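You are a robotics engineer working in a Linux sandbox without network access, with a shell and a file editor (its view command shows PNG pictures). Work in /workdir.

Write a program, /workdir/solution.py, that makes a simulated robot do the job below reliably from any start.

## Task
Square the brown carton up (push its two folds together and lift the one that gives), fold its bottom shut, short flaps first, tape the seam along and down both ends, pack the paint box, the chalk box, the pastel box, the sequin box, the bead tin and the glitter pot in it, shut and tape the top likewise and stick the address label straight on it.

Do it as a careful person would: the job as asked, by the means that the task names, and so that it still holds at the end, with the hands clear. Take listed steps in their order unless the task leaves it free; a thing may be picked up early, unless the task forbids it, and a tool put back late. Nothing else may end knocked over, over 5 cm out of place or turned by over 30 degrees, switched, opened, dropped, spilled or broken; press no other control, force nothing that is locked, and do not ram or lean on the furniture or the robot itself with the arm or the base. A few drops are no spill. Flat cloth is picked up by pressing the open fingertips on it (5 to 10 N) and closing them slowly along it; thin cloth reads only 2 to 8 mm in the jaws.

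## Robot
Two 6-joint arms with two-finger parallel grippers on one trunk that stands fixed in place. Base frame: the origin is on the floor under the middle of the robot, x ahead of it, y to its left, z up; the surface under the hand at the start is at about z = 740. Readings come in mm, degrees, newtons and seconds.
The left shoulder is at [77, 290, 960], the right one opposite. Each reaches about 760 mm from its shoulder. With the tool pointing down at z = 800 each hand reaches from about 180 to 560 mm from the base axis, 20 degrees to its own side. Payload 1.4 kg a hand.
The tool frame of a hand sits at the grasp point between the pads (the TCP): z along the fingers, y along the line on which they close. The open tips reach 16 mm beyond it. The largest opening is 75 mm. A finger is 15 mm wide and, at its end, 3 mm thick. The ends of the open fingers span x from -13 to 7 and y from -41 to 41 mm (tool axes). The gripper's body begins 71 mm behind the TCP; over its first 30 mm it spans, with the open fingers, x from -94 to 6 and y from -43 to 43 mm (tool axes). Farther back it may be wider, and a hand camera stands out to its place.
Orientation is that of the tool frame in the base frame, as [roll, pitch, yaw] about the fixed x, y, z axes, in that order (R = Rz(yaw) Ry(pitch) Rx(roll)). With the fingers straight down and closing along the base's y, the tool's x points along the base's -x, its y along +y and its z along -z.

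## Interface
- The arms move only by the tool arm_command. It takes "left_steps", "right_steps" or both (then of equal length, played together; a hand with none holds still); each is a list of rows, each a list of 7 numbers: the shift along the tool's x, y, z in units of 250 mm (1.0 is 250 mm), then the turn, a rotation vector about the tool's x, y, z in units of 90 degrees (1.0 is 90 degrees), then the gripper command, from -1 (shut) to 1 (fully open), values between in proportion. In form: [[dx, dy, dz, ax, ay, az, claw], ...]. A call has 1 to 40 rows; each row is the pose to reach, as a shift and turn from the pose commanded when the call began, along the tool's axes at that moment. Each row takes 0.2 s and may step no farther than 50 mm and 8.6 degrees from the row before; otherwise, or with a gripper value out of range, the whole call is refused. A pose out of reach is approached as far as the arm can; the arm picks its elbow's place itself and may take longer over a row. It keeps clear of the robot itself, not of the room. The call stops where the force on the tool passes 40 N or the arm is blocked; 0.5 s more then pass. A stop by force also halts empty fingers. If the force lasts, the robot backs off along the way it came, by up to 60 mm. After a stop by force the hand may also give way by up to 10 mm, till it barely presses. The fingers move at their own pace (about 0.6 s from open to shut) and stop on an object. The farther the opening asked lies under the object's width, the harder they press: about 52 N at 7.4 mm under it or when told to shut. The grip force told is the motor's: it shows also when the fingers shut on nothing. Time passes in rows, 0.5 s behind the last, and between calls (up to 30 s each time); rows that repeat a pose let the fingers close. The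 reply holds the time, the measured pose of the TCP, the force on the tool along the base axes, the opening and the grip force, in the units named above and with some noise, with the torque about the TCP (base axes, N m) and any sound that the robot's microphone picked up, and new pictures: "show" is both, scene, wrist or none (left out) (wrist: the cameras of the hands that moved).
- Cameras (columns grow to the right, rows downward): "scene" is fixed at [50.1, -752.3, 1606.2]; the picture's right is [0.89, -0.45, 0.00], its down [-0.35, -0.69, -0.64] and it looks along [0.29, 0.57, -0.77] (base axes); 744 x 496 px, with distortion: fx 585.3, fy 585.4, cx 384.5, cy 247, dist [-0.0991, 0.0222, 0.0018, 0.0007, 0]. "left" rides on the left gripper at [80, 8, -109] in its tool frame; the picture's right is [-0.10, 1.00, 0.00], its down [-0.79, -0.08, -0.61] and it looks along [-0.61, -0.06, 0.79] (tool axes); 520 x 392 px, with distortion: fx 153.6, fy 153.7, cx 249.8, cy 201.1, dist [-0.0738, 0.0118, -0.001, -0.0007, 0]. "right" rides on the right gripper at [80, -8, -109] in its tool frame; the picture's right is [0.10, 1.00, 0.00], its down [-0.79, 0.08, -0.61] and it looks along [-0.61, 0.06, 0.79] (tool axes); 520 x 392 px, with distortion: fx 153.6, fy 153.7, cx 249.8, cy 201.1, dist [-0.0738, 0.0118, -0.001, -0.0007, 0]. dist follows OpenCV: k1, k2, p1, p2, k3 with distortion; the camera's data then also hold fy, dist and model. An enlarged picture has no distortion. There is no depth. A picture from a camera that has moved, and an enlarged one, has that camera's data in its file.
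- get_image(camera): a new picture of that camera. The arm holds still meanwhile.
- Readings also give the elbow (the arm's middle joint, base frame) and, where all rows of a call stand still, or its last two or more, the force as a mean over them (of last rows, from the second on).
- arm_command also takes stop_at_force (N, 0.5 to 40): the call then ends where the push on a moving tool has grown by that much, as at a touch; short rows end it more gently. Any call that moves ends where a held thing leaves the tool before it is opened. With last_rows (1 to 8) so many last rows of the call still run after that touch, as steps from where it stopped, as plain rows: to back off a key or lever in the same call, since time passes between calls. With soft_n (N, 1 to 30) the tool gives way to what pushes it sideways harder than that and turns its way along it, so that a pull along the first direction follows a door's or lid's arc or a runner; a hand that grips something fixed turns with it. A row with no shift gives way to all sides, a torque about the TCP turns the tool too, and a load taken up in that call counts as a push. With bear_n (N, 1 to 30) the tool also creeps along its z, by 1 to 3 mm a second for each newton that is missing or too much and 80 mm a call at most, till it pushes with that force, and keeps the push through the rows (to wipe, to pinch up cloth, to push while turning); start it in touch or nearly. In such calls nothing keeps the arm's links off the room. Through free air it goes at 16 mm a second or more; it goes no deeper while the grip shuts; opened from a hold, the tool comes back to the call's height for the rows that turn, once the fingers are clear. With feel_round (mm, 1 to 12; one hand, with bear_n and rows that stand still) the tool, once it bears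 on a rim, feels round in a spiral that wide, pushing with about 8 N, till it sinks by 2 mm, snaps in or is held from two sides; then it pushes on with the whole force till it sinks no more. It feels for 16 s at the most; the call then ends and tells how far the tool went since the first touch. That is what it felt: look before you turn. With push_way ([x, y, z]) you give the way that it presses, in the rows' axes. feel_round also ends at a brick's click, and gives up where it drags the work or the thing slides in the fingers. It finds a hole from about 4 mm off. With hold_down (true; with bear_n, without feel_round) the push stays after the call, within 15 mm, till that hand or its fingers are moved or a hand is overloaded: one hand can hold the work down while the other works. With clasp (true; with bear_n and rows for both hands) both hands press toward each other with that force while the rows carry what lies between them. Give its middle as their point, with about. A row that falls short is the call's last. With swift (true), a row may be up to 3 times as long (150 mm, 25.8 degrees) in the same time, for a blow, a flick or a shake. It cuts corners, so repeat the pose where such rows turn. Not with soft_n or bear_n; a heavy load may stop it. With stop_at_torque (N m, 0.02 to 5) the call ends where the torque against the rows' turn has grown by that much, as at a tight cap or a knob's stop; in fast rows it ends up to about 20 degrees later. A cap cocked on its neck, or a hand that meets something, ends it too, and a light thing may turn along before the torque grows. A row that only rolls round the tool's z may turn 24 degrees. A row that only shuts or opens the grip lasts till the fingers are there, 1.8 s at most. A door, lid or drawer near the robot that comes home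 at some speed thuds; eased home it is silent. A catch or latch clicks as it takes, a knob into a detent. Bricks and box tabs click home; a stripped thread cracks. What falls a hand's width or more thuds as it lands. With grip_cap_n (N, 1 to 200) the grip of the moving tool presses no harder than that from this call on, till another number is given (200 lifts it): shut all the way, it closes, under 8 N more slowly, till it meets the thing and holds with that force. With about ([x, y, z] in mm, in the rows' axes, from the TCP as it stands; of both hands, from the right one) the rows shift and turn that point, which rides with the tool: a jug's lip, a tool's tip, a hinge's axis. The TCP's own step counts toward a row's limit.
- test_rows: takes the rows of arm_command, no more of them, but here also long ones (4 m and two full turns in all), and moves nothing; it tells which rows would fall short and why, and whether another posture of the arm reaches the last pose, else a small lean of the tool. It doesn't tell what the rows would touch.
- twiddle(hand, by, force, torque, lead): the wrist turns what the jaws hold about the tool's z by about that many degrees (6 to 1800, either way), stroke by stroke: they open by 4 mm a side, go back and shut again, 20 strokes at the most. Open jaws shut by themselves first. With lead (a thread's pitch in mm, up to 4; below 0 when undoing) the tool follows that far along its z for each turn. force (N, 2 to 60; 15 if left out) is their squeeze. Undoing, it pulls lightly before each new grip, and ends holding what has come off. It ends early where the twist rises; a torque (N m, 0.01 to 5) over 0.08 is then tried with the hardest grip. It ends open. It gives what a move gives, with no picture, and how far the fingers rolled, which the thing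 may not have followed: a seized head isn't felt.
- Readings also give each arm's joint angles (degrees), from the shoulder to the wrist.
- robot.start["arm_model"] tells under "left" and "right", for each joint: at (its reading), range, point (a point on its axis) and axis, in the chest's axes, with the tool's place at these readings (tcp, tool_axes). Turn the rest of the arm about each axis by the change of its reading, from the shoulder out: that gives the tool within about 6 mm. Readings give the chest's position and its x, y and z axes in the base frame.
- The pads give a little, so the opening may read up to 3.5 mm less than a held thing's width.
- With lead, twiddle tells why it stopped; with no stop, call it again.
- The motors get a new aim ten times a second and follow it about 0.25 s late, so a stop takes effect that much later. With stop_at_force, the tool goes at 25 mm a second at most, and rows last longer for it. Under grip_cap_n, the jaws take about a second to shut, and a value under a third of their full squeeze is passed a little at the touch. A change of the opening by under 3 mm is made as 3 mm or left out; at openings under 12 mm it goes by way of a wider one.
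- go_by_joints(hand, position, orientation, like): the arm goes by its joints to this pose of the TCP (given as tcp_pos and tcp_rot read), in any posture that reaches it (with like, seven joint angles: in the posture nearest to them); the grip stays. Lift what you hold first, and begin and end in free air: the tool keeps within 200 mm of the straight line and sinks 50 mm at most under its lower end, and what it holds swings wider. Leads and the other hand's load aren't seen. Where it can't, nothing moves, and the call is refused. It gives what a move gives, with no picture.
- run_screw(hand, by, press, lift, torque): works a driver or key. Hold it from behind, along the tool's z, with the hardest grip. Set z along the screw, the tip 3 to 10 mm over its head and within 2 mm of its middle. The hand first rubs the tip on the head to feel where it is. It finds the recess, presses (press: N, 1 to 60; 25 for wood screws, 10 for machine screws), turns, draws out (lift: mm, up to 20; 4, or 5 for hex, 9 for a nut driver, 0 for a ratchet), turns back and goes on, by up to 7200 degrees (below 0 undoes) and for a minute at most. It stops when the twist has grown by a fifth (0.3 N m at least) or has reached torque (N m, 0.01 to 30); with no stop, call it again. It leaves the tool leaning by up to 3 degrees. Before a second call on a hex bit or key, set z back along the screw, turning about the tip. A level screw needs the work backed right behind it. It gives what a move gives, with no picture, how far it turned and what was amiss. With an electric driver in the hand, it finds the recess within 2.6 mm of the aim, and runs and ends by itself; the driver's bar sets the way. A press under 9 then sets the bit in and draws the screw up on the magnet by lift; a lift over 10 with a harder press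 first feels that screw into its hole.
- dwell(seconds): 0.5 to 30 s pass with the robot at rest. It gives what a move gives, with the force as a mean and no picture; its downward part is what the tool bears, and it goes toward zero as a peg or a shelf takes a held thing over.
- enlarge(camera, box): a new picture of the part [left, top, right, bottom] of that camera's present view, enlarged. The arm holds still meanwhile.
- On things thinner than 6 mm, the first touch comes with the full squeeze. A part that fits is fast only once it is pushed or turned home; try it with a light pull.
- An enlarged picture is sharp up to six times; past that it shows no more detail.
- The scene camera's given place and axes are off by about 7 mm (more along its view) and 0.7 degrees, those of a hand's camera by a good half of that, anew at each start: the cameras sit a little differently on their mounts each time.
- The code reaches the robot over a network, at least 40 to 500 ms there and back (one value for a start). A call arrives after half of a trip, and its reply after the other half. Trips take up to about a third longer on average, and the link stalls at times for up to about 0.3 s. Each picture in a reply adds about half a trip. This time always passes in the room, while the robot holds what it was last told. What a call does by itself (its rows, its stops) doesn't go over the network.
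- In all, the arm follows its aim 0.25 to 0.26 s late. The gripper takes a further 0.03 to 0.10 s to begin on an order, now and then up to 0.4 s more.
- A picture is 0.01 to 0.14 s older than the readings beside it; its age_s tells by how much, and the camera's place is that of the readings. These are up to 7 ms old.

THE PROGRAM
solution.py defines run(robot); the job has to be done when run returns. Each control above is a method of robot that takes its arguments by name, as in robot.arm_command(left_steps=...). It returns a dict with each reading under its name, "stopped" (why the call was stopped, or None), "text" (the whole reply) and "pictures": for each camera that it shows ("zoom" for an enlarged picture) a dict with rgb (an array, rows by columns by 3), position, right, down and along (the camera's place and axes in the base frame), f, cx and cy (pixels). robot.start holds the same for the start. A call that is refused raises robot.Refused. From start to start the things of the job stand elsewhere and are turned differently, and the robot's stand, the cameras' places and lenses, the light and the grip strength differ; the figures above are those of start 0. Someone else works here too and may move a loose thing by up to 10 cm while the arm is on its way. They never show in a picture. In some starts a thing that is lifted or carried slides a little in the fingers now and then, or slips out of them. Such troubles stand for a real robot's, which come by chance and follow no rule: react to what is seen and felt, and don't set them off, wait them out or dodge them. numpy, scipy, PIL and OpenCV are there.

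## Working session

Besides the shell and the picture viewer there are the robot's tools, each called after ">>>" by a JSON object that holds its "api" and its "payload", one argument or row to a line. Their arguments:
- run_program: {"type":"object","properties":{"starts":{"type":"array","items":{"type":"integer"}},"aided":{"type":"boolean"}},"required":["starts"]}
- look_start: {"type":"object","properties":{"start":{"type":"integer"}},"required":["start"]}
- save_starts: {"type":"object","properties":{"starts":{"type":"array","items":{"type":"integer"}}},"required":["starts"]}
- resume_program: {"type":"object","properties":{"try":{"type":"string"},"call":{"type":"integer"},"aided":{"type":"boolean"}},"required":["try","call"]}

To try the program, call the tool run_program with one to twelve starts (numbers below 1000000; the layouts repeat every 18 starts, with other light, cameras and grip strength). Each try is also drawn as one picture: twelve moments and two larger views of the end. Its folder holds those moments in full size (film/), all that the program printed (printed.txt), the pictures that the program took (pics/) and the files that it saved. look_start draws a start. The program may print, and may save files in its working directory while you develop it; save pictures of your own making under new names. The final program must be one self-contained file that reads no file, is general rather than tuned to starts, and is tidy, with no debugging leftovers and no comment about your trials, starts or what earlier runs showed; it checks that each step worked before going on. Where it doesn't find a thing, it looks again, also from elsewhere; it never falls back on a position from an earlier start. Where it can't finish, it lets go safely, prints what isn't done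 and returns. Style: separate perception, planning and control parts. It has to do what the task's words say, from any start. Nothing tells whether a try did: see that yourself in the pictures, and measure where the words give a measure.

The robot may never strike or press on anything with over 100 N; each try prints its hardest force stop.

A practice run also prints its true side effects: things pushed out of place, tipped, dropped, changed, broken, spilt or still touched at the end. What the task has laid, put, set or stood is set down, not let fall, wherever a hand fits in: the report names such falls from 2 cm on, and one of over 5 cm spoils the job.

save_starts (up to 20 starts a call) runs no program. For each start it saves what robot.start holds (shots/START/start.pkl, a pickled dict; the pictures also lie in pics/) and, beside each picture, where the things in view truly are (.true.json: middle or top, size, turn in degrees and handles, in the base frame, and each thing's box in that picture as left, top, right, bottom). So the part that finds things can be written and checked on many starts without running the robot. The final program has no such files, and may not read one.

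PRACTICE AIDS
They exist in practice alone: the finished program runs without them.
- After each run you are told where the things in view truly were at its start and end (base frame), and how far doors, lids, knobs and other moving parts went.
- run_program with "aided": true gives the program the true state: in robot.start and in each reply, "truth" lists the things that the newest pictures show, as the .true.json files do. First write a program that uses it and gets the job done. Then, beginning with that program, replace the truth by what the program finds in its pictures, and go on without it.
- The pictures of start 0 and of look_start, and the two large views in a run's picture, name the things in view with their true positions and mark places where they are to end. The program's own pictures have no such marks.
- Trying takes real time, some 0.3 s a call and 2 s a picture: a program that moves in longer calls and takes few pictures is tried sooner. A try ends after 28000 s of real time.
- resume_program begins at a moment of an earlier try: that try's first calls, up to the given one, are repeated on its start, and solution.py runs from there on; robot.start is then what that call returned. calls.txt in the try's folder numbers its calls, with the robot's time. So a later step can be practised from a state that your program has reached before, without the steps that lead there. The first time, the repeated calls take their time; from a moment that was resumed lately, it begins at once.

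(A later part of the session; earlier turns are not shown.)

```bash
cd /workdir && cat m/h_job.py
```

```text
SHORT_YAW, PACKING_YAW = -5.0, -27.0  # how the carton stands for its short bottom flaps, and for packing and its short top flaps
CREASE_SETS = 20.0  # seconds for which a fold is held
FLIP_OFFSET = 38.0  # how far from the middle of its walls the carton is held to be turned over


class Job(Bench):
    def __init__(self, robot):
        super().__init__(robot)
        self.station = self.gun_home = self.grip = None
        self.packed, self.reaches, self.label_laid = [], dict.fromkeys(GOODS, 0), False

    def steps(self):
        def closing(end):
            return [(f'fold the short {end} flaps', self.fold_short_flaps), (f'fold the long {end} flaps', self.fold_long_flaps),
                    (f'tape the {end}', self.tape)]

        return ([('calibrate', self.calibrate), ('find the things', self.survey), ('square the carton up', self.square_up),
                 ('stand it bottom up', self.stand_up)] + closing('bottom') + [('turn the carton over', self.turn_over)]
                + [(f'pack the {good.name}', lambda good=good: self.pack(good)) for good in GOODS]
                + closing('top') + [('put the tape gun back', self.return_gun), ('stick the label on', self.stick_label)])

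    def attempt(self, name, step):
        """Does a step; after a trouble it lets go and begins the step anew, with fresh looks. Tells whether it got done."""
        for again in range(4):
            try:
                if again:
                    self.let_go()
                step()
                return True
            except Exception as trouble:
                print(f'Trying to {name}: {trouble}')
                say('  TROUBLE', self.rig.robot.n, repr(trouble), traceback.format_exc().count('File'), [f.name + ':%d' % f.lineno for f in traceback.extract_tb(trouble.__traceback__)])
        return False

    def stand_back(self):
        self.let_go()
        for hand in HANDS:
            self.park(hand)

    # ------------------------------------------------------------------------------------------------ squaring up
    def square_up(self):
        lifts = itertools.cycle(((0, 0), (-2, 1), (0, 3), (1.5, 4)))
        for attempt in range(9):
            self.see_tube()
            if 84 <= self.tube.shear <= 104:
                return
            if not self.make_room():
                continue
            if self.tube.shear >= AJAR:
                self.push_over(136, 3 + 2 * attempt)
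            else:
                offset, more = next(lifts)
                self.break_open(offset, min(FOLD_GIVES + more, strongest_push(self.tube.frame)))
        raise Trouble('the carton does not stay square')

    def make_room(self):
        """Moves the tape gun from where the right hand has to go, or the tube to a better place; tells if neither was needed."""
        cramped = squaring_room(self.planner, self.tube.frame).min() < (0 if self.tube.shear < FLAT else -20)
        goal = plan_tube_place(self.planner, self.tube) if cramped else self.tube.frame
        room = [Box.spanning(goal, (-70, -LENGTH / 2 - WIDTH - 35, 0), (70, 0, 100))] + Tube(goal, 2).boxes() * int(cramped)
        if any((box.distance(apply_each(self.gun, GUN_BALLS[:, :3])) < GUN_BALLS[:, 3]).any() for box in room):
            self.see_gun()
            self.move_gun(room + self.tube.boxes())
        elif cramped:
            self.drag(self.tube.frame, goal, vec(70, (30, -170), (9, 11)), WIDTH * sin(self.tube.shear))
            self.set_tube(Tube(goal, self.tube.shear / 2))
        else:
            return True
        return False

    def break_open(self, offset, force):
        """Pushes the two folds together and lifts the right one as it gives. `offset` is added to the right tips' height."""
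        left, right, across = self.arms['left'], self.arms['right'], self.tube.frame[:3, 1]
        stop, low_stop = plan_stop(self.planner, self.tube, self.tube.shear < FLAT), plan_stop(self.planner, self.tube, False)
        lift, forces = plan_lift(self.planner, self.tube, force)

        def squeeze(tool, push):
            holding = low_stop[1] if tool[2, 3] > TABLE + 150 else stop[1]
            self.move({'left': Path.through(holding, -min(8 + push @ across, 20) * EZ - max(push @ across - 7, 0) * across),
                       'right': Path.through(tool, push)}, step=6, turn=3, hold=2)
            return apply(tool, FINGERTIP) - right.tip

        self.go('left', stop[0], 0)
        self.go('right', lift[0], 0)
        self.move({'left': raised(stop[1], 12), 'right': raised(lift[1], 12)}, step=12)
        self.move({'left': Path.through(stop[1], -5 * EZ), 'right': Path.through(lift[1], -4 * EZ)}, step=3, hold=2)
        arc, trim = raised(lift[2:], right.tip[2] - TABLE + offset), 0
        for _ in range(3):
            trim += 0.7 * (squeeze(shifted(arc[0], trim * EZ - 10 * across), 0 * across)[2] - trim)
        arc = shifted(arc, -across * (across @ squeeze(raised(arc[0], trim), 4 * across)))
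        reached = next((k for k in range(len(arc)) if norm(squeeze(raised(arc[k], trim / (1 + k)), forces[k])) > 25), len(arc) - 1)
        say('   spans', reached, norm(left.tip - right.tip))
        if reached > 7 and norm(left.tip - right.tip) < LENGTH + WIDTH - 38:
            self.rig.wait(3)
            self.move({'right': shifted(arc[reached:7:-1], 8 * (EZ - across))}, step=8)
            self.set_tube(self.tube._replace(shear=45))
        else:
            for tool in arc[reached::-2]:
                squeeze(tool, 5 * across)
        self.move({'left': raised(left.goal, 4), 'right': shifted(right.goal, -20 * across)}, step=6)
        self.move({'left': low_stop[2], 'right': raised(right.goal, 50)}, step=12)

    def push_over(self, shear, seconds):
        """Leans the tube well past square and holds it there, since it springs back."""
        shears = np.r_[np.linspace(min(self.tube.shear, 90) - 6, 96, 5), STOP_UNTIL, 114, 124, shear]
        stop, (push, forces) = plan_stop(self.planner, self.tube, False), plan_shear(self.planner, self.tube, shears, FULL_OPENING)
        self.go('left', stop[0], 0)
        self.go('right', push[0], FULL_OPENING)
        self.move({'left': raised(stop[1], 12), 'right': push[1]}, step=12)
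        self.move({'left': Path.through(stop[1], -4 * EZ)}, step=3, hold=1)
        self.move({'right': Path.through(push[2:8], forces[2:8])}, step=10, hold=2)
        self.move({'left': stop[2]}, step=15)
        self.set_tube(self.tube._replace(shear=STOP_UNTIL))
        self.park('left')
        self.move({'right': Path.through(push[8:], forces[8:])}, step=6, hold=2)
        self.rig.wait(seconds)
        self.move({'right': Path.through(push[:5:-1], forces[:5:-1] / 2)}, step=8)
        self.move({'right': shifted(push[6], rotate(self.tube.frame, ((0, -35, 20), (0, -80, 50))))}, step=12)
        self.set_tube(self.tube._replace(shear=90))

    # ------------------------------------------------------------------------------------------------ carrying the carton
    def carry(self, frames, rolls, half, body, spin, weight=0.7):
        """Takes the carton between the fingertips of both hands through these frames and rolls, and lets go of it."""
        def carton_at(frames, rolls):
            return [Box.spanning(turned(frames, EY, rolls), *body)]

        plans = {hand: plan_clasp(self.planner, hand, frames, rolls, half, spin, carton_at) for hand in HANDS}
        for hand in HANDS:
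            self.go(hand, plans[hand][0], 0)
        self.move({hand: plans[hand][1] for hand in HANDS}, step=15)
        squeeze = {hand: -SIDE[hand] * (6 + weight / 2) * frames[:, :3, 1] for hand in HANDS}
        self.move({hand: Path.through(plans[hand][2], squeeze[hand][0]) for hand in HANDS}, step=5, hold=2)
        across = apply(inv(frames[0]), self.arms['left'].tip) - apply(inv(frames[0]), self.arms['right'].tip)
        gripped = np.all(np.abs(across - 2 * half * EY) < (25, 12, 25))
        if gripped:
            self.move({hand: Path.through(plans[hand][3:-3], squeeze[hand][1:-1] + EZ * weight / 2) for hand in HANDS}, step=10, turn=4)
            self.move({hand: Path.through(plans[hand][-3], squeeze[hand][-1]) for hand in HANDS}, step=5, hold=2)
        out = [-2, -1] if gripped else [1, 0]
        self.move({hand: plans[hand][out] for hand in HANDS}, step=8)
        return gripped

    def stand_up(self):
        for _ in range(3):
            if self.carton is None:
                self.square_up()
                self.station = plan_station(self.planner, self.sheet)
                grasp = self.tube.frame @ pose(vec(0, -cos(self.tube.shear), sin(self.tube.shear)) * WIDTH / 2 + EZ * CARD / 2)
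                goal = level_pose(*self.station, TABLE, SHORT_YAW)
                frames = np.concatenate([raised(grasp, vec(0, 25)), raised(goal, vec(*[175] * 7, ON_FLAPS + 8, ON_FLAPS - 3))])
                size = vec(ON_FLAPS, (LENGTH + CARD) / 2, (WIDTH + CARD) / 2)
                if not self.carry(frames, np.r_[0, 0, np.linspace(0, 92, 7), 92, 92], size[1], (-size, size), -35):
                    continue
                self.set_carton(Carton(goal, ON_FLAPS, np.zeros(4)))
            self.see_carton()
            if self.carton.flaps.max() < 35:
                return
            self.set_tube(Tube(self.carton.frame, 90))
            self.carton = None
        raise Trouble('the carton could not be stood up')

    def turn_over(self):
        """Rolls the carton end over end, held by its long walls near the open end; its weight takes it the last of the way."""
        height = ON_FLAPS - FLIP_OFFSET
        size = vec((LENGTH + CARD) / 2, (WIDTH + CARD) / 2)
        for _ in range(3):
            self.see_carton()
            grasp = turned(self.carton.facing(45).frame, EZ, -90)
            goal = level_pose(*self.station, TABLE, -18)
            down = ON_BOTTOM + FLIP_OFFSET
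            frames = np.concatenate([raised(grasp, height + vec(0, 25)), raised(goal, vec(*[185] * 11, down + 25, down - 3))])
            rolls = -np.r_[0, 0, np.linspace(0, 150, 11), 150, 150]
            if self.carry(frames, rolls, size[1], ((*-size, -height), (*size, ON_BOTTOM + FLIP_OFFSET)), 15):
                self.set_carton(Carton(turned(goal, EZ, 90), ON_BOTTOM, np.zeros(4)))
                return self.turn_to(self.open_place())
        raise Trouble('the carton could not be taken by its sides')

    def open_place(self):
        """Where the carton belongs until its short flaps are folded."""
        if self.carton.middle == ON_FLAPS:
            return level_pose(*self.station, TABLE, SHORT_YAW)
        return level_pose(*packing_place(self.station, self.sheet), TABLE, PACKING_YAW)

    def turn_to(self, goal):
        """Slides the open carton to this frame and keeps it square, held by its upright long flaps."""
        for attempt in range(6):
            self.see_carton()
            self.set_carton(self.carton.facing(yaw_of(goal)))
            distance, angle = gap(self.carton.frame, goal)
            if abs(self.carton.skew) > 8.5 and angle < 25:
                plans, result = plan_unskew(self.planner, self.carton, 8 + 6 * attempt), self.carton._replace(skew=0.0)
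            elif distance > 16 or angle > 5:
                plans, result = dict([plan_turn(self.planner, self.carton, goal)]), self.carton._replace(frame=goal)
            else:
                return
            for hand, poses in plans.items():
                self.pinch_flap(hand, poses)
            self.move({hand: poses[2:-1] for hand, poses in plans.items()}, step=10, turn=3, hold=2)
            self.set_carton(result)
            for hand in plans:
                self.release_flap(hand)
        raise Trouble('the carton could not be set right')

    def pinch_flap(self, hand, poses):
        self.go(hand, poses, 44)
        self.move({hand: poses[1]}, step=12, hold=1)
        if self.rig.grip(hand, 0) < 1:
            self.rig.grip(hand, 44)
            raise Trouble('the fingers missed the flap')

    def release_flap(self, hand):
        self.move({hand: self.arms[hand].goal}, hold=1)
        self.rig.grip(hand, 44)
        self.move({hand: raised(self.arms[hand].goal, 60)}, step=15)
        self.rig.grip(hand, 0)

    def drag(self, frame, goal, points, give=0.0):
        """Slides a thing from one frame to the other, under the fingertips of both hands. It may first give way by `give`."""
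        plans = plan_drag(self.planner, frame, goal, points)
        for hand in HANDS:
            self.press(hand, plans[hand][0], 8, 35 + give)
        pulls = {hand: 2.5 * unit(np.diff(apply(plans[hand], FINGERTIP), axis=0)) - 8 * EZ for hand in HANDS}
        self.follow({hand: zip(plans[hand][1:], pulls[hand], itertools.repeat(-EZ)) for hand in HANDS}, 20, step=8, hold=1)
        self.move({hand: raised(self.arms[hand].tool, vec(0, 5, 40)) for hand in HANDS}, step=8)

    def slide_to(self, goal):
        """Slides the closed carton to this frame, clasped by its short walls."""
        size, height = vec(WIDTH + CARD, LENGTH + CARD) / 2, 80.0
        for _ in range(4):
            self.see_carton()
            self.set_carton(self.carton.facing(yaw_of(goal)))
            distance, angle = gap(self.carton.frame, goal)
            if distance < 20 and angle < 6:
                return
            frames = raised(between(self.carton.frame, goal, np.r_[0, np.linspace(0, 1, 7)]), height)
            if self.carry(frames, np.zeros(8), size[1], ((*-size, -height), (*size, self.carton.top - height)), 0, 0):
                self.set_carton(self.carton._replace(frame=goal))
        raise Trouble('the carton could not be slid into place')

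    # ------------------------------------------------------------------------------------------------ folding
    def fold(self, sides, last):
        """Folds two opposite flaps to this angle, one with each hand so that the pushes cancel, and holds them till the creases set."""
        sides = dict(zip(HANDS, sides))
        angles = np.linspace(np.clip(self.carton.flaps[list(sides.values())].min() - 10, 0, 60), last, int(last / 11))
        plans = {hand: plan_fold(self.planner, hand, self.carton, k, angles) for hand, k in sides.items()}
        for hand, (poses, _) in plans.items():
            self.go(hand, poses[0], 0)
        self.move({hand: poses[1] for hand, (poses, _) in plans.items()}, step=12)
        reached = self.follow({hand: zip(poses[2:], forces[2:]) for hand, (poses, forces) in plans.items()}, 12, step=8, hold=1)
        if reached == len(angles):
            self.rig.wait(CREASE_SETS)
        self.move({hand: poses[:reached + 2][::-1] for hand, (poses, _) in plans.items()}, step=14)
        flaps = self.carton.flaps.copy()
        flaps[list(sides.values())] = 0.6 * angles[max(reached - 1, 0)]
        self.set_carton(self.carton._replace(flaps=flaps))

    def fold_short_flaps(self):
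        for _ in range(3):
            self.turn_to(self.open_place())
            self.fold((0, 2), 149)
            self.see_carton()
            if self.carton.flaps[[0, 2]].min() > 70:
< truncated lines 262-267 >
...for _ in range(4):
            self.see_carton(low='left')
            if self.carton.flaps[[1, 3]].min() > 43:
                return
            if self.carton.flaps[[1, 3]].max() < 25:
                self.turn_to(level_pose(*self.station, TABLE, taping_yaw(self.carton, self.station)))
            self.fold((3, 1), 90)
        raise Trouble('the long flaps do not stay bent')

    # ------------------------------------------------------------------------------------------------ the tape gun
    def take_gun(self, nominal):
        """Grips the lying gun by its handle and lifts it."""
        for _ in range(3):
            self.grip = plan_gun_grasp(self.planner, self.gun, nominal)[0]
            grasp = self.gun @ gun_grip(self.grip)
            self.go('right', raised(grasp, vec(70, 0)), 52)
            found = find_gun([self.rig.look('right', outline(gun_boxes(self.gun)))], self.gun)
            distance, angle = gap(found.value @ gun_grip(self.grip), grasp)
            if found.agreement > 0.4 and distance < 20 and angle < 8:
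                self.set_gun(found.value)
                grasp = self.gun @ gun_grip(self.grip)
                self.move({'right': raised(grasp, vec(45, 0))}, step=10, hold=2)
                if abs(self.rig.grip('right', 0) - 21) < 4:
                    self.gun_home = self.gun if self.gun_home is None else self.gun_home
                    self.lift('right', gun_load(self.grip), 90 * EZ)
                    self.obstacles['gun'] = []
                    return self.measure_grip()
                self.rig.grip('right', 52)
                self.move({'right': raised(grasp, 70)}, step=12)
            self.see_gun()
        raise Trouble('the tape gun could not be gripped')

    def measure_grip(self):
        """The handle may slide in the fingers: sees how it lies in them now, if the camera is on the roll's side."""
        arm = self.arms['right']
        if arm.opening < 15:
            raise Trouble('the tape gun has slipped out')
        if self.grip[3] == TAPING_GRIP[3]:
            view = self.rig.look('right', drum(arm.tool @ inv(gun_grip(self.grip)) @ HUB, 65, 0, 1))
            found = find_grip(view, arm.tool, self.grip)
            say('   grip', self.grip, found)
            if found is not None:
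                self.grip, arm.load = found, gun_load(found)

    def lay_gun(self, place):
        self.go('right', raised(place @ gun_grip(self.grip), vec(70, 0)))
        self.measure_grip()
        grasp = place @ gun_grip(self.grip)
        self.set_down('right', grasp, 52)
        self.move({'right': raised(grasp, 70)}, step=12)
        self.set_gun(place)
        self.rig.grip('right', 0)

    def move_gun(self, keep_clear):
        """Lays the gun clear of these boxes, and turned so that it can be taken for taping."""
        place = plan_gun_place(self.planner, self.gun, keep_clear)
        self.take_gun(TURNING_GRIP)
        self.lay_gun(place)

    def fetch_gun(self):
        """Takes the gun with the camera on the roller's side, after turning it on the table if the wrist needs that."""
        for _ in range(3):
            self.see_gun()
            if plan_gun_grasp(self.planner, self.gun, TAPING_GRIP)[1] >= -2:
                return self.take_gun(TAPING_GRIP)
            self.move_gun([block((*self.station - 165, TABLE), (*self.station + 165, 900))])
        raise Trouble('the tape gun lies out of reach')

    def return_gun(self):
        for _ in range(3):
            self.see_gun()
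            distance, angle = gap(self.gun @ pose(GUN_CENTRE), self.gun_home @ pose(GUN_CENTRE))
            if distance < 20 and angle < 10:
                return
            self.take_gun(TURNING_GRIP)
            self.lay_gun(self.gun_home)
        raise Trouble('the tape gun is not back in its place')

    # ------------------------------------------------------------------------------------------------ taping
    def hold_seam(self):
        """The left fingers press both long flaps flat."""
        self.fold_long_flaps()
        poses, openings, forces = plan_seam_hold(self.planner, self.carton, min(self.carton.flaps[[1, 3]].min() - 3, 75))
        self.go('left', poses, FULL_OPENING)
        self.move({'left': poses[1]}, step=10, hold=1)
        for tool, opening, force in zip(poses[2:], openings[2:], forces[2:]):
            self.move({'left': Path.through(tool, -force * EZ)}, step=6, hold=1, opening=opening)
        self.move({'left': Path.through(poses[-1], -22 * EZ)}, step=6, hold=2)
        self.set_carton(self.carton._replace(flaps=np.full(4, 90.0)))
        self.see_carton(['right'], low='right')
        if self.carton.flaps[[1, 3]].min() < 76:
            raise Trouble('the long flaps do not go down')
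        self.set_carton(self.carton._replace(flaps=np.full(4, 90.0)))

    def press(self, hand, tool, force, height=35.0):
        self.go(hand, raised(tool, height), 0)
        self.move({hand: raised(tool, 8)}, step=10)
        self.move({hand: Path.through(tool, -force * EZ)}, step=4, hold=2)

    def lift_off(self, hand, height=35):
        self.move({hand: raised(self.arms[hand].goal, vec(3, height))}, step=8)

    def roll(self, tracker, stations, steady=True):
        """Takes the roller through stations: y, z, the handle's slope, and the push along y and z.

        Tape that is laid is heard to come off the roll; where it is not, the roller presses harder.
        """
        tracker.point, silent = place_of(inv(gun_grip(self.grip))), 0
        for y, z, slope, *push in stations:
            tool, self.rig.heard = taping_pose(self.carton, y, z, slope) @ gun_grip(self.grip), ''
            force = rotate(self.carton.frame, (0, *push)) * (1 + 0.15 * min(silent, 3))
            for _ in range(3):
                self.move({'right': tracker.path(tool, force, force * steady)}, step=8, turn=3, hold=1)
                e = rotate(inv(self.carton.frame), apply(self.arms['right'].tool, tracker.point) - apply(self.arms['right'].goal, tracker.point))
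                say('   roll', self.rig.robot.n, vec(y, z, slope).round(), 'off', e.round(), 'shift', rotate(inv(self.carton.frame), tracker.shift).round(), 'trim', rotate(inv(self.carton.frame), tracker.trim), self.rig.heard)
                if not steady or tracker.learn() < 5:
                    break
            silent = 0 if 'rip' in self.rig.heard else silent + 1
            if steady and y - self.along_seam(tracker) > 28:
                raise Trouble('the roller is caught')

    def along_seam(self, tracker):
        """Where the roller is along the seam."""
        return apply(inv(self.carton.frame), apply(self.arms['right'].tool, tracker.point) - tracker.shift)[1]

    def mount_edge(self, tracker, wall):
        """Raises the roller till it has got from the wall onto the top; pressed down any sooner, it would shove the carton."""
        for z in (10, 15, 21, 27):
            self.roll(tracker, [(-wall + 16, z, UPRIGHT, 1.2, -1.2)], False)
            if self.along_seam(tracker) > -wall + 15:
                return
        raise Trouble('the roller does not get onto the top')

    def tape(self):
        self.hold_seam()
        self.fetch_gun()
        gun_place, wall = self.gun, (LENGTH + CARD) / 2 + ROLLER
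        ys = vec(-55, 0, 40, 80, 120, wall, wall)
        gun_way = taping_pose(self.carton, ys, vec(*[ROLLER] * 5, -10, -DOWN_THE_ENDS), slope_at(ys)) @ gun_grip(self.grip)
        side = plan_press(self.planner, 'left', raised(self.carton.frame, self.carton.top), [(59, 87, 0)], (-140, 38, -20), gun_way)[0]
        self.go('right', taping_pose(self.carton, -wall - 22, 25, UPRIGHT) @ gun_grip(self.grip))
        self.measure_grip()
        tracker = Tracker(self.arms['right'], gain=0.6)
        self.roll(tracker, [(-wall - 14, -DOWN_THE_ENDS, UPRIGHT, 0, 0)])
        self.roll(tracker, [(-wall, z, UPRIGHT, 4.5, 0) for z in np.linspace(-DOWN_THE_ENDS, -12, 4)])
        self.roll(tracker, [(-wall, -4, UPRIGHT, 3.8, 0)], False)
        self.mount_edge(tracker, wall)
        self.roll(tracker, [(y, ROLLER, UPRIGHT, 0, -5.5) for y in (-112, -95, -76)])
        self.lift_off('left')
        self.press('left', side, 22)
        for ys in (np.linspace(-55, 30, 5), np.linspace(50, 112, 4)):
            self.measure_grip()
            self.roll(tracker, [(y, ROLLER, slope_at(y), 0, -5.5) for y in ys])
        self.roll(tracker, [(wall - 12, ROLLER, LEANING, 0, -5), (wall - 4, 9, LEANING, -3.5, -3.5), (wall, -1, LEANING, -4.5, 0)], False)
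        self.roll(tracker, [(wall, z, LEANING, -5, 0) for z in np.linspace(-10, -DOWN_THE_ENDS, 4)])
        self.roll(tracker, [(wall + out, z, slope, 0, 0) for out, z, slope in ((14, -DOWN_THE_ENDS, 42), (23, -38, 62), (29, 5, 78), (30, 68, 80))], False)
        self.lift_off('left', 60)
        self.lay_gun(gun_place)
        self.check_tape()

    def check_tape(self):
        self.see_carton(low='left')
        if self.carton.flaps[[1, 3]].min() < 76:
            raise Trouble('the tape does not hold the flaps')
        views = []
        for pitch, turn in ((35, 32), (48, 15), (28, 48)):
            views += [self.view_along_seam('left', pitch), self.view_of_far_end(pitch - 10, turn)]
            say('   tape', taped_shares(views, self.carton))
            if min(taped_shares(views, self.carton)) > 0.85:
                return
        raise Trouble('the tape does not run along the whole seam and down both ends')

    # ------------------------------------------------------------------------------------------------ packing
    def pack(self, good):
        for _ in range(6):
            lifted = not self.obstacles[good.name]
            if lifted and self.is_in_carton(good):
                return self.packed.append(good)
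            self.turn_to(self.open_place())
            self.obstacles['packed'] = [other.box(packed_pose(self.carton, other)) for other in self.packed]
            self.see_good(good)
            pick = plan_pick(self.planner, good, self.goods[good], packed_pose(self.carton, good, 9))
            say('   pick', pick.margin, pick.width, pick.here[:3, 2] * 57)
            self.reaches[good] += 1
            if pick.margin < min(3 * self.reaches[good] - 10, 0):
                self.bring_nearer(good)
            elif self.take(good, pick):
                self.put(pick, plan_way_in(self.planner, pick, self.carton))
        raise Trouble(f'the {good.name} could not be packed')

    def bring_nearer(self, good):
        """Sets a good that is too far away or hemmed in where it is easy to take; the carton makes way if need be."""
        for attempt in range(3):
            pick = plan_pick(self.planner, good, self.goods[good], plan_staging(self.planner, good), True)
            say('   stage', pick.margin, pick.width, pick.here[:3, 2] * 57)
            if pick.margin >= -5 - 2 * attempt:
                break
            if attempt == 2:
                raise Trouble(f'the {good.name} lies out of reach')
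            self.turn_to(plan_aside(self.planner, self.carton, place_of(self.goods[good])))
        if self.take(good, pick):
            self.put(pick, raised(pick.there, vec(60, 30)))
            self.set_good(good, pick.there @ inv(pick.grip))

    def take(self, good, pick):
        """Grips and lifts the good, if a last look shows it in its place; tells whether it did."""
        frame = self.goods[good]
        self.go('left', backed(pick.here, vec(70, 0)), min(pick.width + 20, FULL_OPENING))
        found = find_good([self.rig.look('left', drum(frame, 70, 0, 30))], good, frame, 12)
        shift = place_of(found.value - frame)
        say('   last look', shift, '%.2f %.2f' % found[1:], _d(found.value, self.rig.robot.fresh.get(good.name)))
        if found.agreement < 0.25 or norm(shift) > 14:
            return False
        self.move({'left': backed(shifted(pick.here, shift), vec(35, 0))}, step=10, hold=2)
        self.rig.grip('left', 0)
        self.check_grip('left', pick.width)
        self.lift('left', good_load(good, pick), -70 * pick.here[:3, 2])
        self.obstacles[good.name] = []
        return True

    def put(self, pick, way):
        """Takes the good down this way, sets it down and comes back up."""
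        self.go('left', np.concatenate([way, [pick.there]]))
        self.check_grip('left', pick.width)
        self.move({'left': way[1:]}, step=12, turn=3, hold=1)
        self.set_down('left', pick.there, pick.width + 7)
        self.move({'left': way[::-1]}, step=12, turn=4)
        self.rig.grip('left', 0)

    # ------------------------------------------------------------------------------------------------ the label
    def stick_label(self):
        if not self.label_laid:
            self.see_label()
            self.slide_to(labelling_place(self.station, self.label))
            self.lay_label(self.take_label())
        label = self.see_label_over_carton(label_place(self.carton), 0)
        for tool in plan_press(self.planner, 'left', label, vec((38, 0, -38), 0, 0), (-120, 50, 0)):
            self.press('left', tool, 8)
            self.lift_off('left')

    def take_label(self):
        """Pinches the label's free end and peels it off the feeder; tells the hand's roll."""
        self.see_label()
        roll, poses = plan_label_pinch(self.planner, self.label, label_place(self.carton))
        self.go('right', poses, 30)
        self.move({'right': poses[1]}, step=8, hold=2)
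        self.rig.grip('right', 0)
        self.lift('right', label_load(roll), 70 * EZ)
        return roll

    def lay_label(self, roll):
        """Lays the label down far end first. The left hand holds that end while the right one lets go."""
        right, place = self.arms['right'], label_place(self.carton)
        held = inv(label_tool(pose(), LABEL_PINCH, 0, 0, roll))
        self.go('right', label_tool(label_place(self.carton, -1), *LAYING[0], roll))
        aimed = place @ inv(self.see_label_over_carton(right.tool @ held, 8)) @ right.tool @ held
        way = label_tool(aimed, *LAYING.T, roll)
        press = plan_press(self.planner, 'left', place, [(35, 0, 0)], (-120, 45, 0), way[-1:])[0]
        self.go('right', way)
        self.go('left', raised(press, 90), 0)
        self.move({'right': way[:2]}, step=8, hold=3)
        self.move({'right': way[2:]}, step=4, turn=3, hold=2)
        self.press('left', press, 8)
        self.label_laid, right.load = True, NO_LOAD
        self.rig.grip('right', 12)
        self.move({'right': label_tool(aimed, vec(-95, -110), vec(22, 70), 24, roll)}, step=6)
        self.lift_off('left')
        self.rig.grip('right', 0)


def run(robot):
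    job = Job(robot)
    steps = job.steps()
    for index, (name, step) in enumerate(steps):
        if not job.attempt(name, step):
            print('Not done: ' + '; '.join(name for name, _ in steps[index:]))
            break
    else:
        print('The carton is packed, taped and labelled.')
    job.attempt('take the hands clear', job.stand_back)
```

```bash
cd /workdir && cat m/g_job.py && sed -n 258,270p m/h_job.py
```

```text
# ======================================================================================================= the job
def block(low, high):
    return Box.spanning(pose(), low, high)


def spread_out(points, factor):
    return points.mean(0) + (points - points.mean(0)) * factor


def outline(boxes):
    return np.concatenate(corners_of(boxes))


class Hands:
    """Free-air moves and looks: planning and control put together."""

    def __init__(self, robot):
        self.rig = Rig(robot)
        self.arms = self.rig.arms
        self.planner = Planner(self.arms)
        self.obstacles = self.planner.obstacles

    def move(self, paths, **options):
        stopped = self.rig.move(paths, **options)
        if stopped:
            raise Trouble(f'a move was stopped: {stopped}')

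    def go(self, hand, poses, opening=None, **gauge_options):
        """Takes the hand through free air to a pose, or to the first of several. An idle arm that is in their way is parked."""
        arm, second, poses = self.arms[hand], self.arms[OTHER[hand]], np.reshape(poses, (-1, 4, 4))
        if arm.adrift:
            self.rig.anchor(hand)
        goal, widest = poses[0], max(arm.opening, opening or 0)
        gauge = self.planner.gauge(hand, widest, **gauge_options)
        way = None if second.idle and gauge.from_other(inverse(hand, poses)[0]).min() < 0 else self.planner.route(hand, goal, gauge)
        if way is None and second.idle:
            self.park(second.hand)
            way = self.planner.route(hand, goal, self.planner.gauge(hand, widest, **gauge_options))
        if way is None:
            raise Trouble(f'no free way for the {hand} arm')
        self.move({hand: way}, hold=1, opening=opening)
        self.rig.anchor(hand)

    def park(self, hand):
        way = self.planner.route(hand, tip_at(vec(290, 390 * SIDE[hand], 1060), tool_axes((15 * SIDE[hand], 70, 0))))
        if way is not None:
            self.move({hand: way})

    def check_grip(self, hand, width):
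        if abs(self.arms[hand].opening - width + 1) > 4.5:
            raise Trouble(f'the {hand} hand does not hold what it should')

    def lift(self, hand, load, way):
        """Lifts what the fingers have gripped."""
        arm = self.arms[hand]
        arm.load, arm.way_back = load, shifted(arm.goal, (way, 0 * way))
        self.move({hand: shifted(arm.goal, (way / 5, way))}, step=9, hold=1)

    def set_down(self, hand, tool, opening):
        """Lowers what the hand holds till the tool is at this pose, and opens the fingers."""
        self.move({hand: raised(tool, 12)}, step=10)
        self.arms[hand].load = NO_LOAD
        self.move({hand: raised(tool, -2)}, step=4, hold=2)
        self.rig.grip(hand, opening)

    def let_go(self):
        """Takes both hands off whatever they touch; what they still carry goes back to where it was taken."""
        for hand, arm in self.arms.items():
            if arm.opening < arm.load.width - 8:
                arm.load = NO_LOAD
            if arm.load.weight or arm.opening < arm.asked_opening + 1.5:
                self.rig.move({hand: self.planner.way_out(hand)}, step=12, hold=1)
            else:
                self.rig.move({hand: arm.tool}, hold=1)
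                self.rig.grip(hand, max(arm.opening + 14, 30))
                self.rig.move({hand: backed(arm.tool, 45)}, step=12)
                self.rig.move({hand: self.planner.way_out(hand)}, step=12, hold=1)
        for hand, arm in self.arms.items():
            if arm.load.weight:
                self.go(hand, arm.way_back)
                self.set_down(hand, arm.way_back[1], arm.opening + 20)
                self.move({hand: arm.way_back[0]}, step=12)
            self.rig.grip(hand, 0)

    def view(self, hand, points, sight, **search_options):
        self.go(hand, self.planner.viewpoint(hand, points, sight, **search_options))
        return self.rig.look(hand, points)

    def view_from_above(self, hand, points, distance, attempt=0):
        """Each further attempt looks from another side."""
        facing = heading(points.mean(0) - vec(100, 330 * SIDE[hand], 0))
        turn, pitch, farther = ((0, 58, 1), (-30, 72, 1.15), (30, 48, 1.15), (0, 82, 1.3))[attempt % 4]
        return self.view(hand, points, (facing + turn * SIDE[hand], pitch, distance * farther, 0))

    def follow(self, targets, tolerance, **options):
        """Moves the hands through their targets (see Tracker.path), letting them catch up at each; tells how many they reached."""
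        trackers, rows = [Tracker(self.arms[hand], gain=0.7) for hand in targets], list(zip(*targets.values()))
        for reached, row in enumerate(rows):
            for _ in range(5):
                self.move({t.arm.hand: t.path(*target) for t, target in zip(trackers, row)}, **options)
                error = max([tracker.learn() for tracker in trackers])
                if error < 5:
                    break
            if error > tolerance:
                return reached
        return len(rows)


class Bench(Hands):
    """Keeps track of where the things are. Each see_ method looks, again and from elsewhere if need be."""
    ATTEMPTS = 4

    def __init__(self, robot):
        super().__init__(robot)
        self.sheet = self.tube = self.carton = self.gun = self.label = None
        self.goods = {}

    def look_for_sheet(self, hand, guess):
        """A view of the whole sheet from this hand, and the sheet's frame in it. `guess` is a frame, or None."""
        region = np.vstack([grid((520, 700), (-420, -100, 300), (TABLE,)), grid((660, 840), (-420, -100, 300), (1000,))])
        for pitch in (30, 36, 24, 45, 30):
            points = region if guess is None else spread_out(sheet_corners(guess), 1.3)
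            sight = (0.6 * heading(points.mean(0) - shoulder(hand)), pitch, 560 if guess is None else 480, 0)
            view = self.view(hand, points, sight, spread=(12, 6, 40, 15))
            plane, share = find_sheet(view)
            if share > 0.88 and guess is not None:
                return view, plane
            guess = plane if share > 0.65 else None
        raise Trouble('the instruction sheet was not found')

    def calibrate(self):
        """Measures the arms' errors by looking at the instruction sheet from many postures."""
        self.obstacles['unknown'] = [block((140, -900, TABLE), (1200, 900, 850))]
        self.obstacles['sheet'] = [block((490, -900, TABLE), (1200, 900, 1030))]
        sightings, target, plane = [], None, None
        for hand in ('right', 'left'):
            self.park(OTHER[hand])
            self.rig.grip(hand, 0)
            view, plane = self.look_for_sheet(hand, plane)
            self.obstacles['sheet'] = sheet_boxes(shifted(plane, -50 * EX))
            target = target or SheetPrint(view, plane)
            facing, own = heading(place_of(plane) - shoulder(hand)), [target.sighting(view, plane)]
            for turn, pitch, distance, roll in ((-25, 25, 330, 75), (20, 55, 330, 80), (0, 60, 300, 0), (-20, 55, 330, -80),
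                                                (25, 20, 330, -70), (0, 12, 330, 20)):
                view = self.view(hand, sheet_corners(plane), (facing + turn, pitch, distance, roll), spread=(12, 8, 40, 20))
                own.append(target.sighting(view, plane))
            own = [sighting for sighting in own if sighting]
            if len(own) < 4:
                raise Trouble(f'the {hand} camera saw too little of the instruction sheet')
            self.rig.lenses[hand].white = paper_white(own)
            sightings += own
        calibration, self.sheet, error = calibrate(sightings, plane)
        if error > 1.0:
            raise Trouble('the pictures of the instruction sheet do not agree')
        self.rig.recalibrate(calibration)
        self.obstacles['sheet'] = sheet_boxes(self.sheet)

    def hiders(self, *names):
        return corners_of([box for name in names for box in self.obstacles.get(name, [])])

    def see(self, what, hands, points, distance, find, least=0.55):
        """`find` gets views of these points; gives what it finds once the pictures agree with that."""
        for attempt in range(self.ATTEMPTS):
            area = spread_out(points, 1 + 0.4 * attempt)
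            found = find([self.view_from_above(hand, area, distance, attempt) for hand in hands])
            if found.agreement >= least and found.shown >= 0.6:
                return found.value
        raise Trouble(f'{what} was not found')

    def see_tube(self):
        points = grid((150, 600), (-400, 260), (TABLE,)) if self.tube is None else spread_out(outline(self.tube.boxes()), 1.25)
        self.set_tube(self.see('the carton', HANDS, points, 430, lambda views: find_tube(views, self.tube, self.hiders('gun'))))

    def set_tube(self, tube):
        self.tube, self.obstacles['carton'] = tube, tube.boxes()

    def around_carton(self):
        return spread_out(outline(self.carton._replace(flaps=np.minimum(self.carton.flaps, 40)).boxes()), 1.3)

    def view_along_seam(self, hand, pitch):
        return self.view(hand, self.around_carton(), (yaw_of(self.carton.frame) - 90 * SIDE[hand], pitch, 360, 0))

    def view_of_far_end(self, pitch, turn):
        """The wall at the seam's right end faces away from the robot, so it is seen from the side."""
        wall = turned(self.carton.side(2), EX, -90)
        return self.view('right', apply_each(wall, grid((-85, 85), (-30, 50), (0,))), (heading(-wall[:3, 2]) - turn, pitch, 250, 0), spread=(12, 10, 40, 50))

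    def see_carton(self, hands=HANDS, low=None):
        """The hand named by `low` adds a low view along the seam. Only in that do the long flaps stand out, so a change of theirs calls for it."""
        points, views = self.around_carton(), [self.view_along_seam(low, 22)] if low else []
        found = self.see('the carton', hands, points, 420, lambda more: find_carton(views + more, self.carton, self.hiders('gun')))
        if low or np.abs(found.flaps - self.carton.flaps)[[1, 3]].max() < 20:
            return self.set_carton(found)
        self.set_carton(self.carton._replace(frame=found.frame))
        self.see_carton(hands, 'left')

    def set_carton(self, carton):
        self.carton, self.obstacles['carton'] = carton, carton.boxes()

    def see_gun(self):
        if self.gun is None:
            self.set_gun(self.see('the tape gun', ['right'], grid((200, 650), (-600, -230), (TABLE,)), 430, find_gun, 0.3))
        points = spread_out(outline(gun_boxes(self.gun)), 1.3)
        self.set_gun(self.see('the tape gun', ['right'], points, 320, lambda views: find_gun(views, self.gun, self.hiders('carton'))))

    def set_gun(self, gun):
        self.gun, self.obstacles['gun'] = gun, gun_boxes(gun)

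    def see_label(self):
        hiders = [sheet_corners(self.sheet)]
        if self.label is None:
            points = grid((530, 820), (-600, -220), (TABLE + 40,))
            self.label = self.see('the label', ['right'], points, 400, lambda views: find_label(views, None, hiders))
        points = spread_out(feeder_box(self.label).corners(), 1.8)
        self.label = self.see('the label', ['right'], points, 270, lambda views: find_label(views, self.label, hiders))
        self.obstacles['feeder'] = [feeder_box(self.label)]

    def see_label_over_carton(self, guess, droop):
        views = []
        for attempt in range(self.ATTEMPTS):
            views.append(self.view_from_above('left', spread_out(label_corners(guess), 1.7), 260, attempt))
            found = find_label_over_carton(views, self.carton, guess, droop) if attempt else None
            say('   label', found and (flat_place(inv(guess) @ found.value), flat_place(found.value), found[1:]), self.rig.robot.fresh.get('address label'))
            if found and found.agreement > 0.5:
                return found.value
        raise Trouble('the label is not over the carton')

    def search_goods(self, goods):
        """Finds these goods roughly, anywhere on the table's left."""
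        views, area = [], grid((190, 470, 750), (80, 300, 540), (TABLE,))
        for attempt in range(self.ATTEMPTS):
            views.append(self.view_from_above('left', spread_out(area, 1 + 0.5 * (attempt > 1)), 440, attempt))
            found = {good: find_good(views, good, hiders=self.hiders('carton') + [sheet_corners(self.sheet)]) for good in goods if attempt}
            for good in [good for good in found if found[good].agreement >= 0.28 - 0.03 * attempt and found[good].shown > 0.6]:
                self.set_good(good, found[good].value)
                goods = [other for other in goods if other != good]
            if not goods:
                return
        raise Trouble(f'the {goods[0].name} was not found')

    def see_good(self, good):
        for attempt in range(self.ATTEMPTS):
            guess = self.goods[good]
            view = self.view_from_above('left', drum(guess, 110, 0, 30), 260, attempt)
            found = find_good([view], good, guess, 110, self.hiders('carton'))
            if found.agreement >= 0.33 and found.shown > 0.85:
                return self.set_good(good, found.value)
            self.search_goods([good])
        raise Trouble(f'the {good.name} was not seen well')

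    def is_in_carton(self, good):
        place = packed_pose(self.carton, good)
        for pitch, reach in ((88, 12), (80, 110), (88, 110)):
            view = self.view('left', drum(place, 130, 0, 30), (-40, pitch, 320, 0), spread=(40, 5, 30, 50))
            found = find_good([view], good, place, reach)
            say('   packed', flat_place(inv(place) @ found.value), found[1:], _d(found.value, self.rig.robot.fresh.get(good.name)))
            if found.agreement >= 0.33 and np.all(np.abs(place_of(inv(self.carton.frame) @ found.value)[:2]) < (WIDTH / 2, LENGTH / 2)):
                return True
        return False

    def set_good(self, good, frame):
        self.goods[good], self.obstacles[good.name] = frame, [good.box(frame)]

    def survey(self):
        self.see_tube()
        self.see_gun()
        self.see_label()
        self.search_goods(GOODS)
        self.obstacles['unknown'] = [block((0, 560, TABLE), (1200, 1200, 800)), block((0, -1200, TABLE), (1200, -640, 800))]


            self.turn_to(self.open_place())
            self.fold((0, 2), 149)
            self.see_carton()
            if self.carton.flaps[[0, 2]].min() > 70:
                return
        raise Trouble('the short flaps do not stay down')

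    def fold_long_flaps(self):
        self.obstacles['packed'] = []
        for _ in range(4):
            self.see_carton(low='left')
            if self.carton.flaps[[1, 3]].min() > 43:
                return
```

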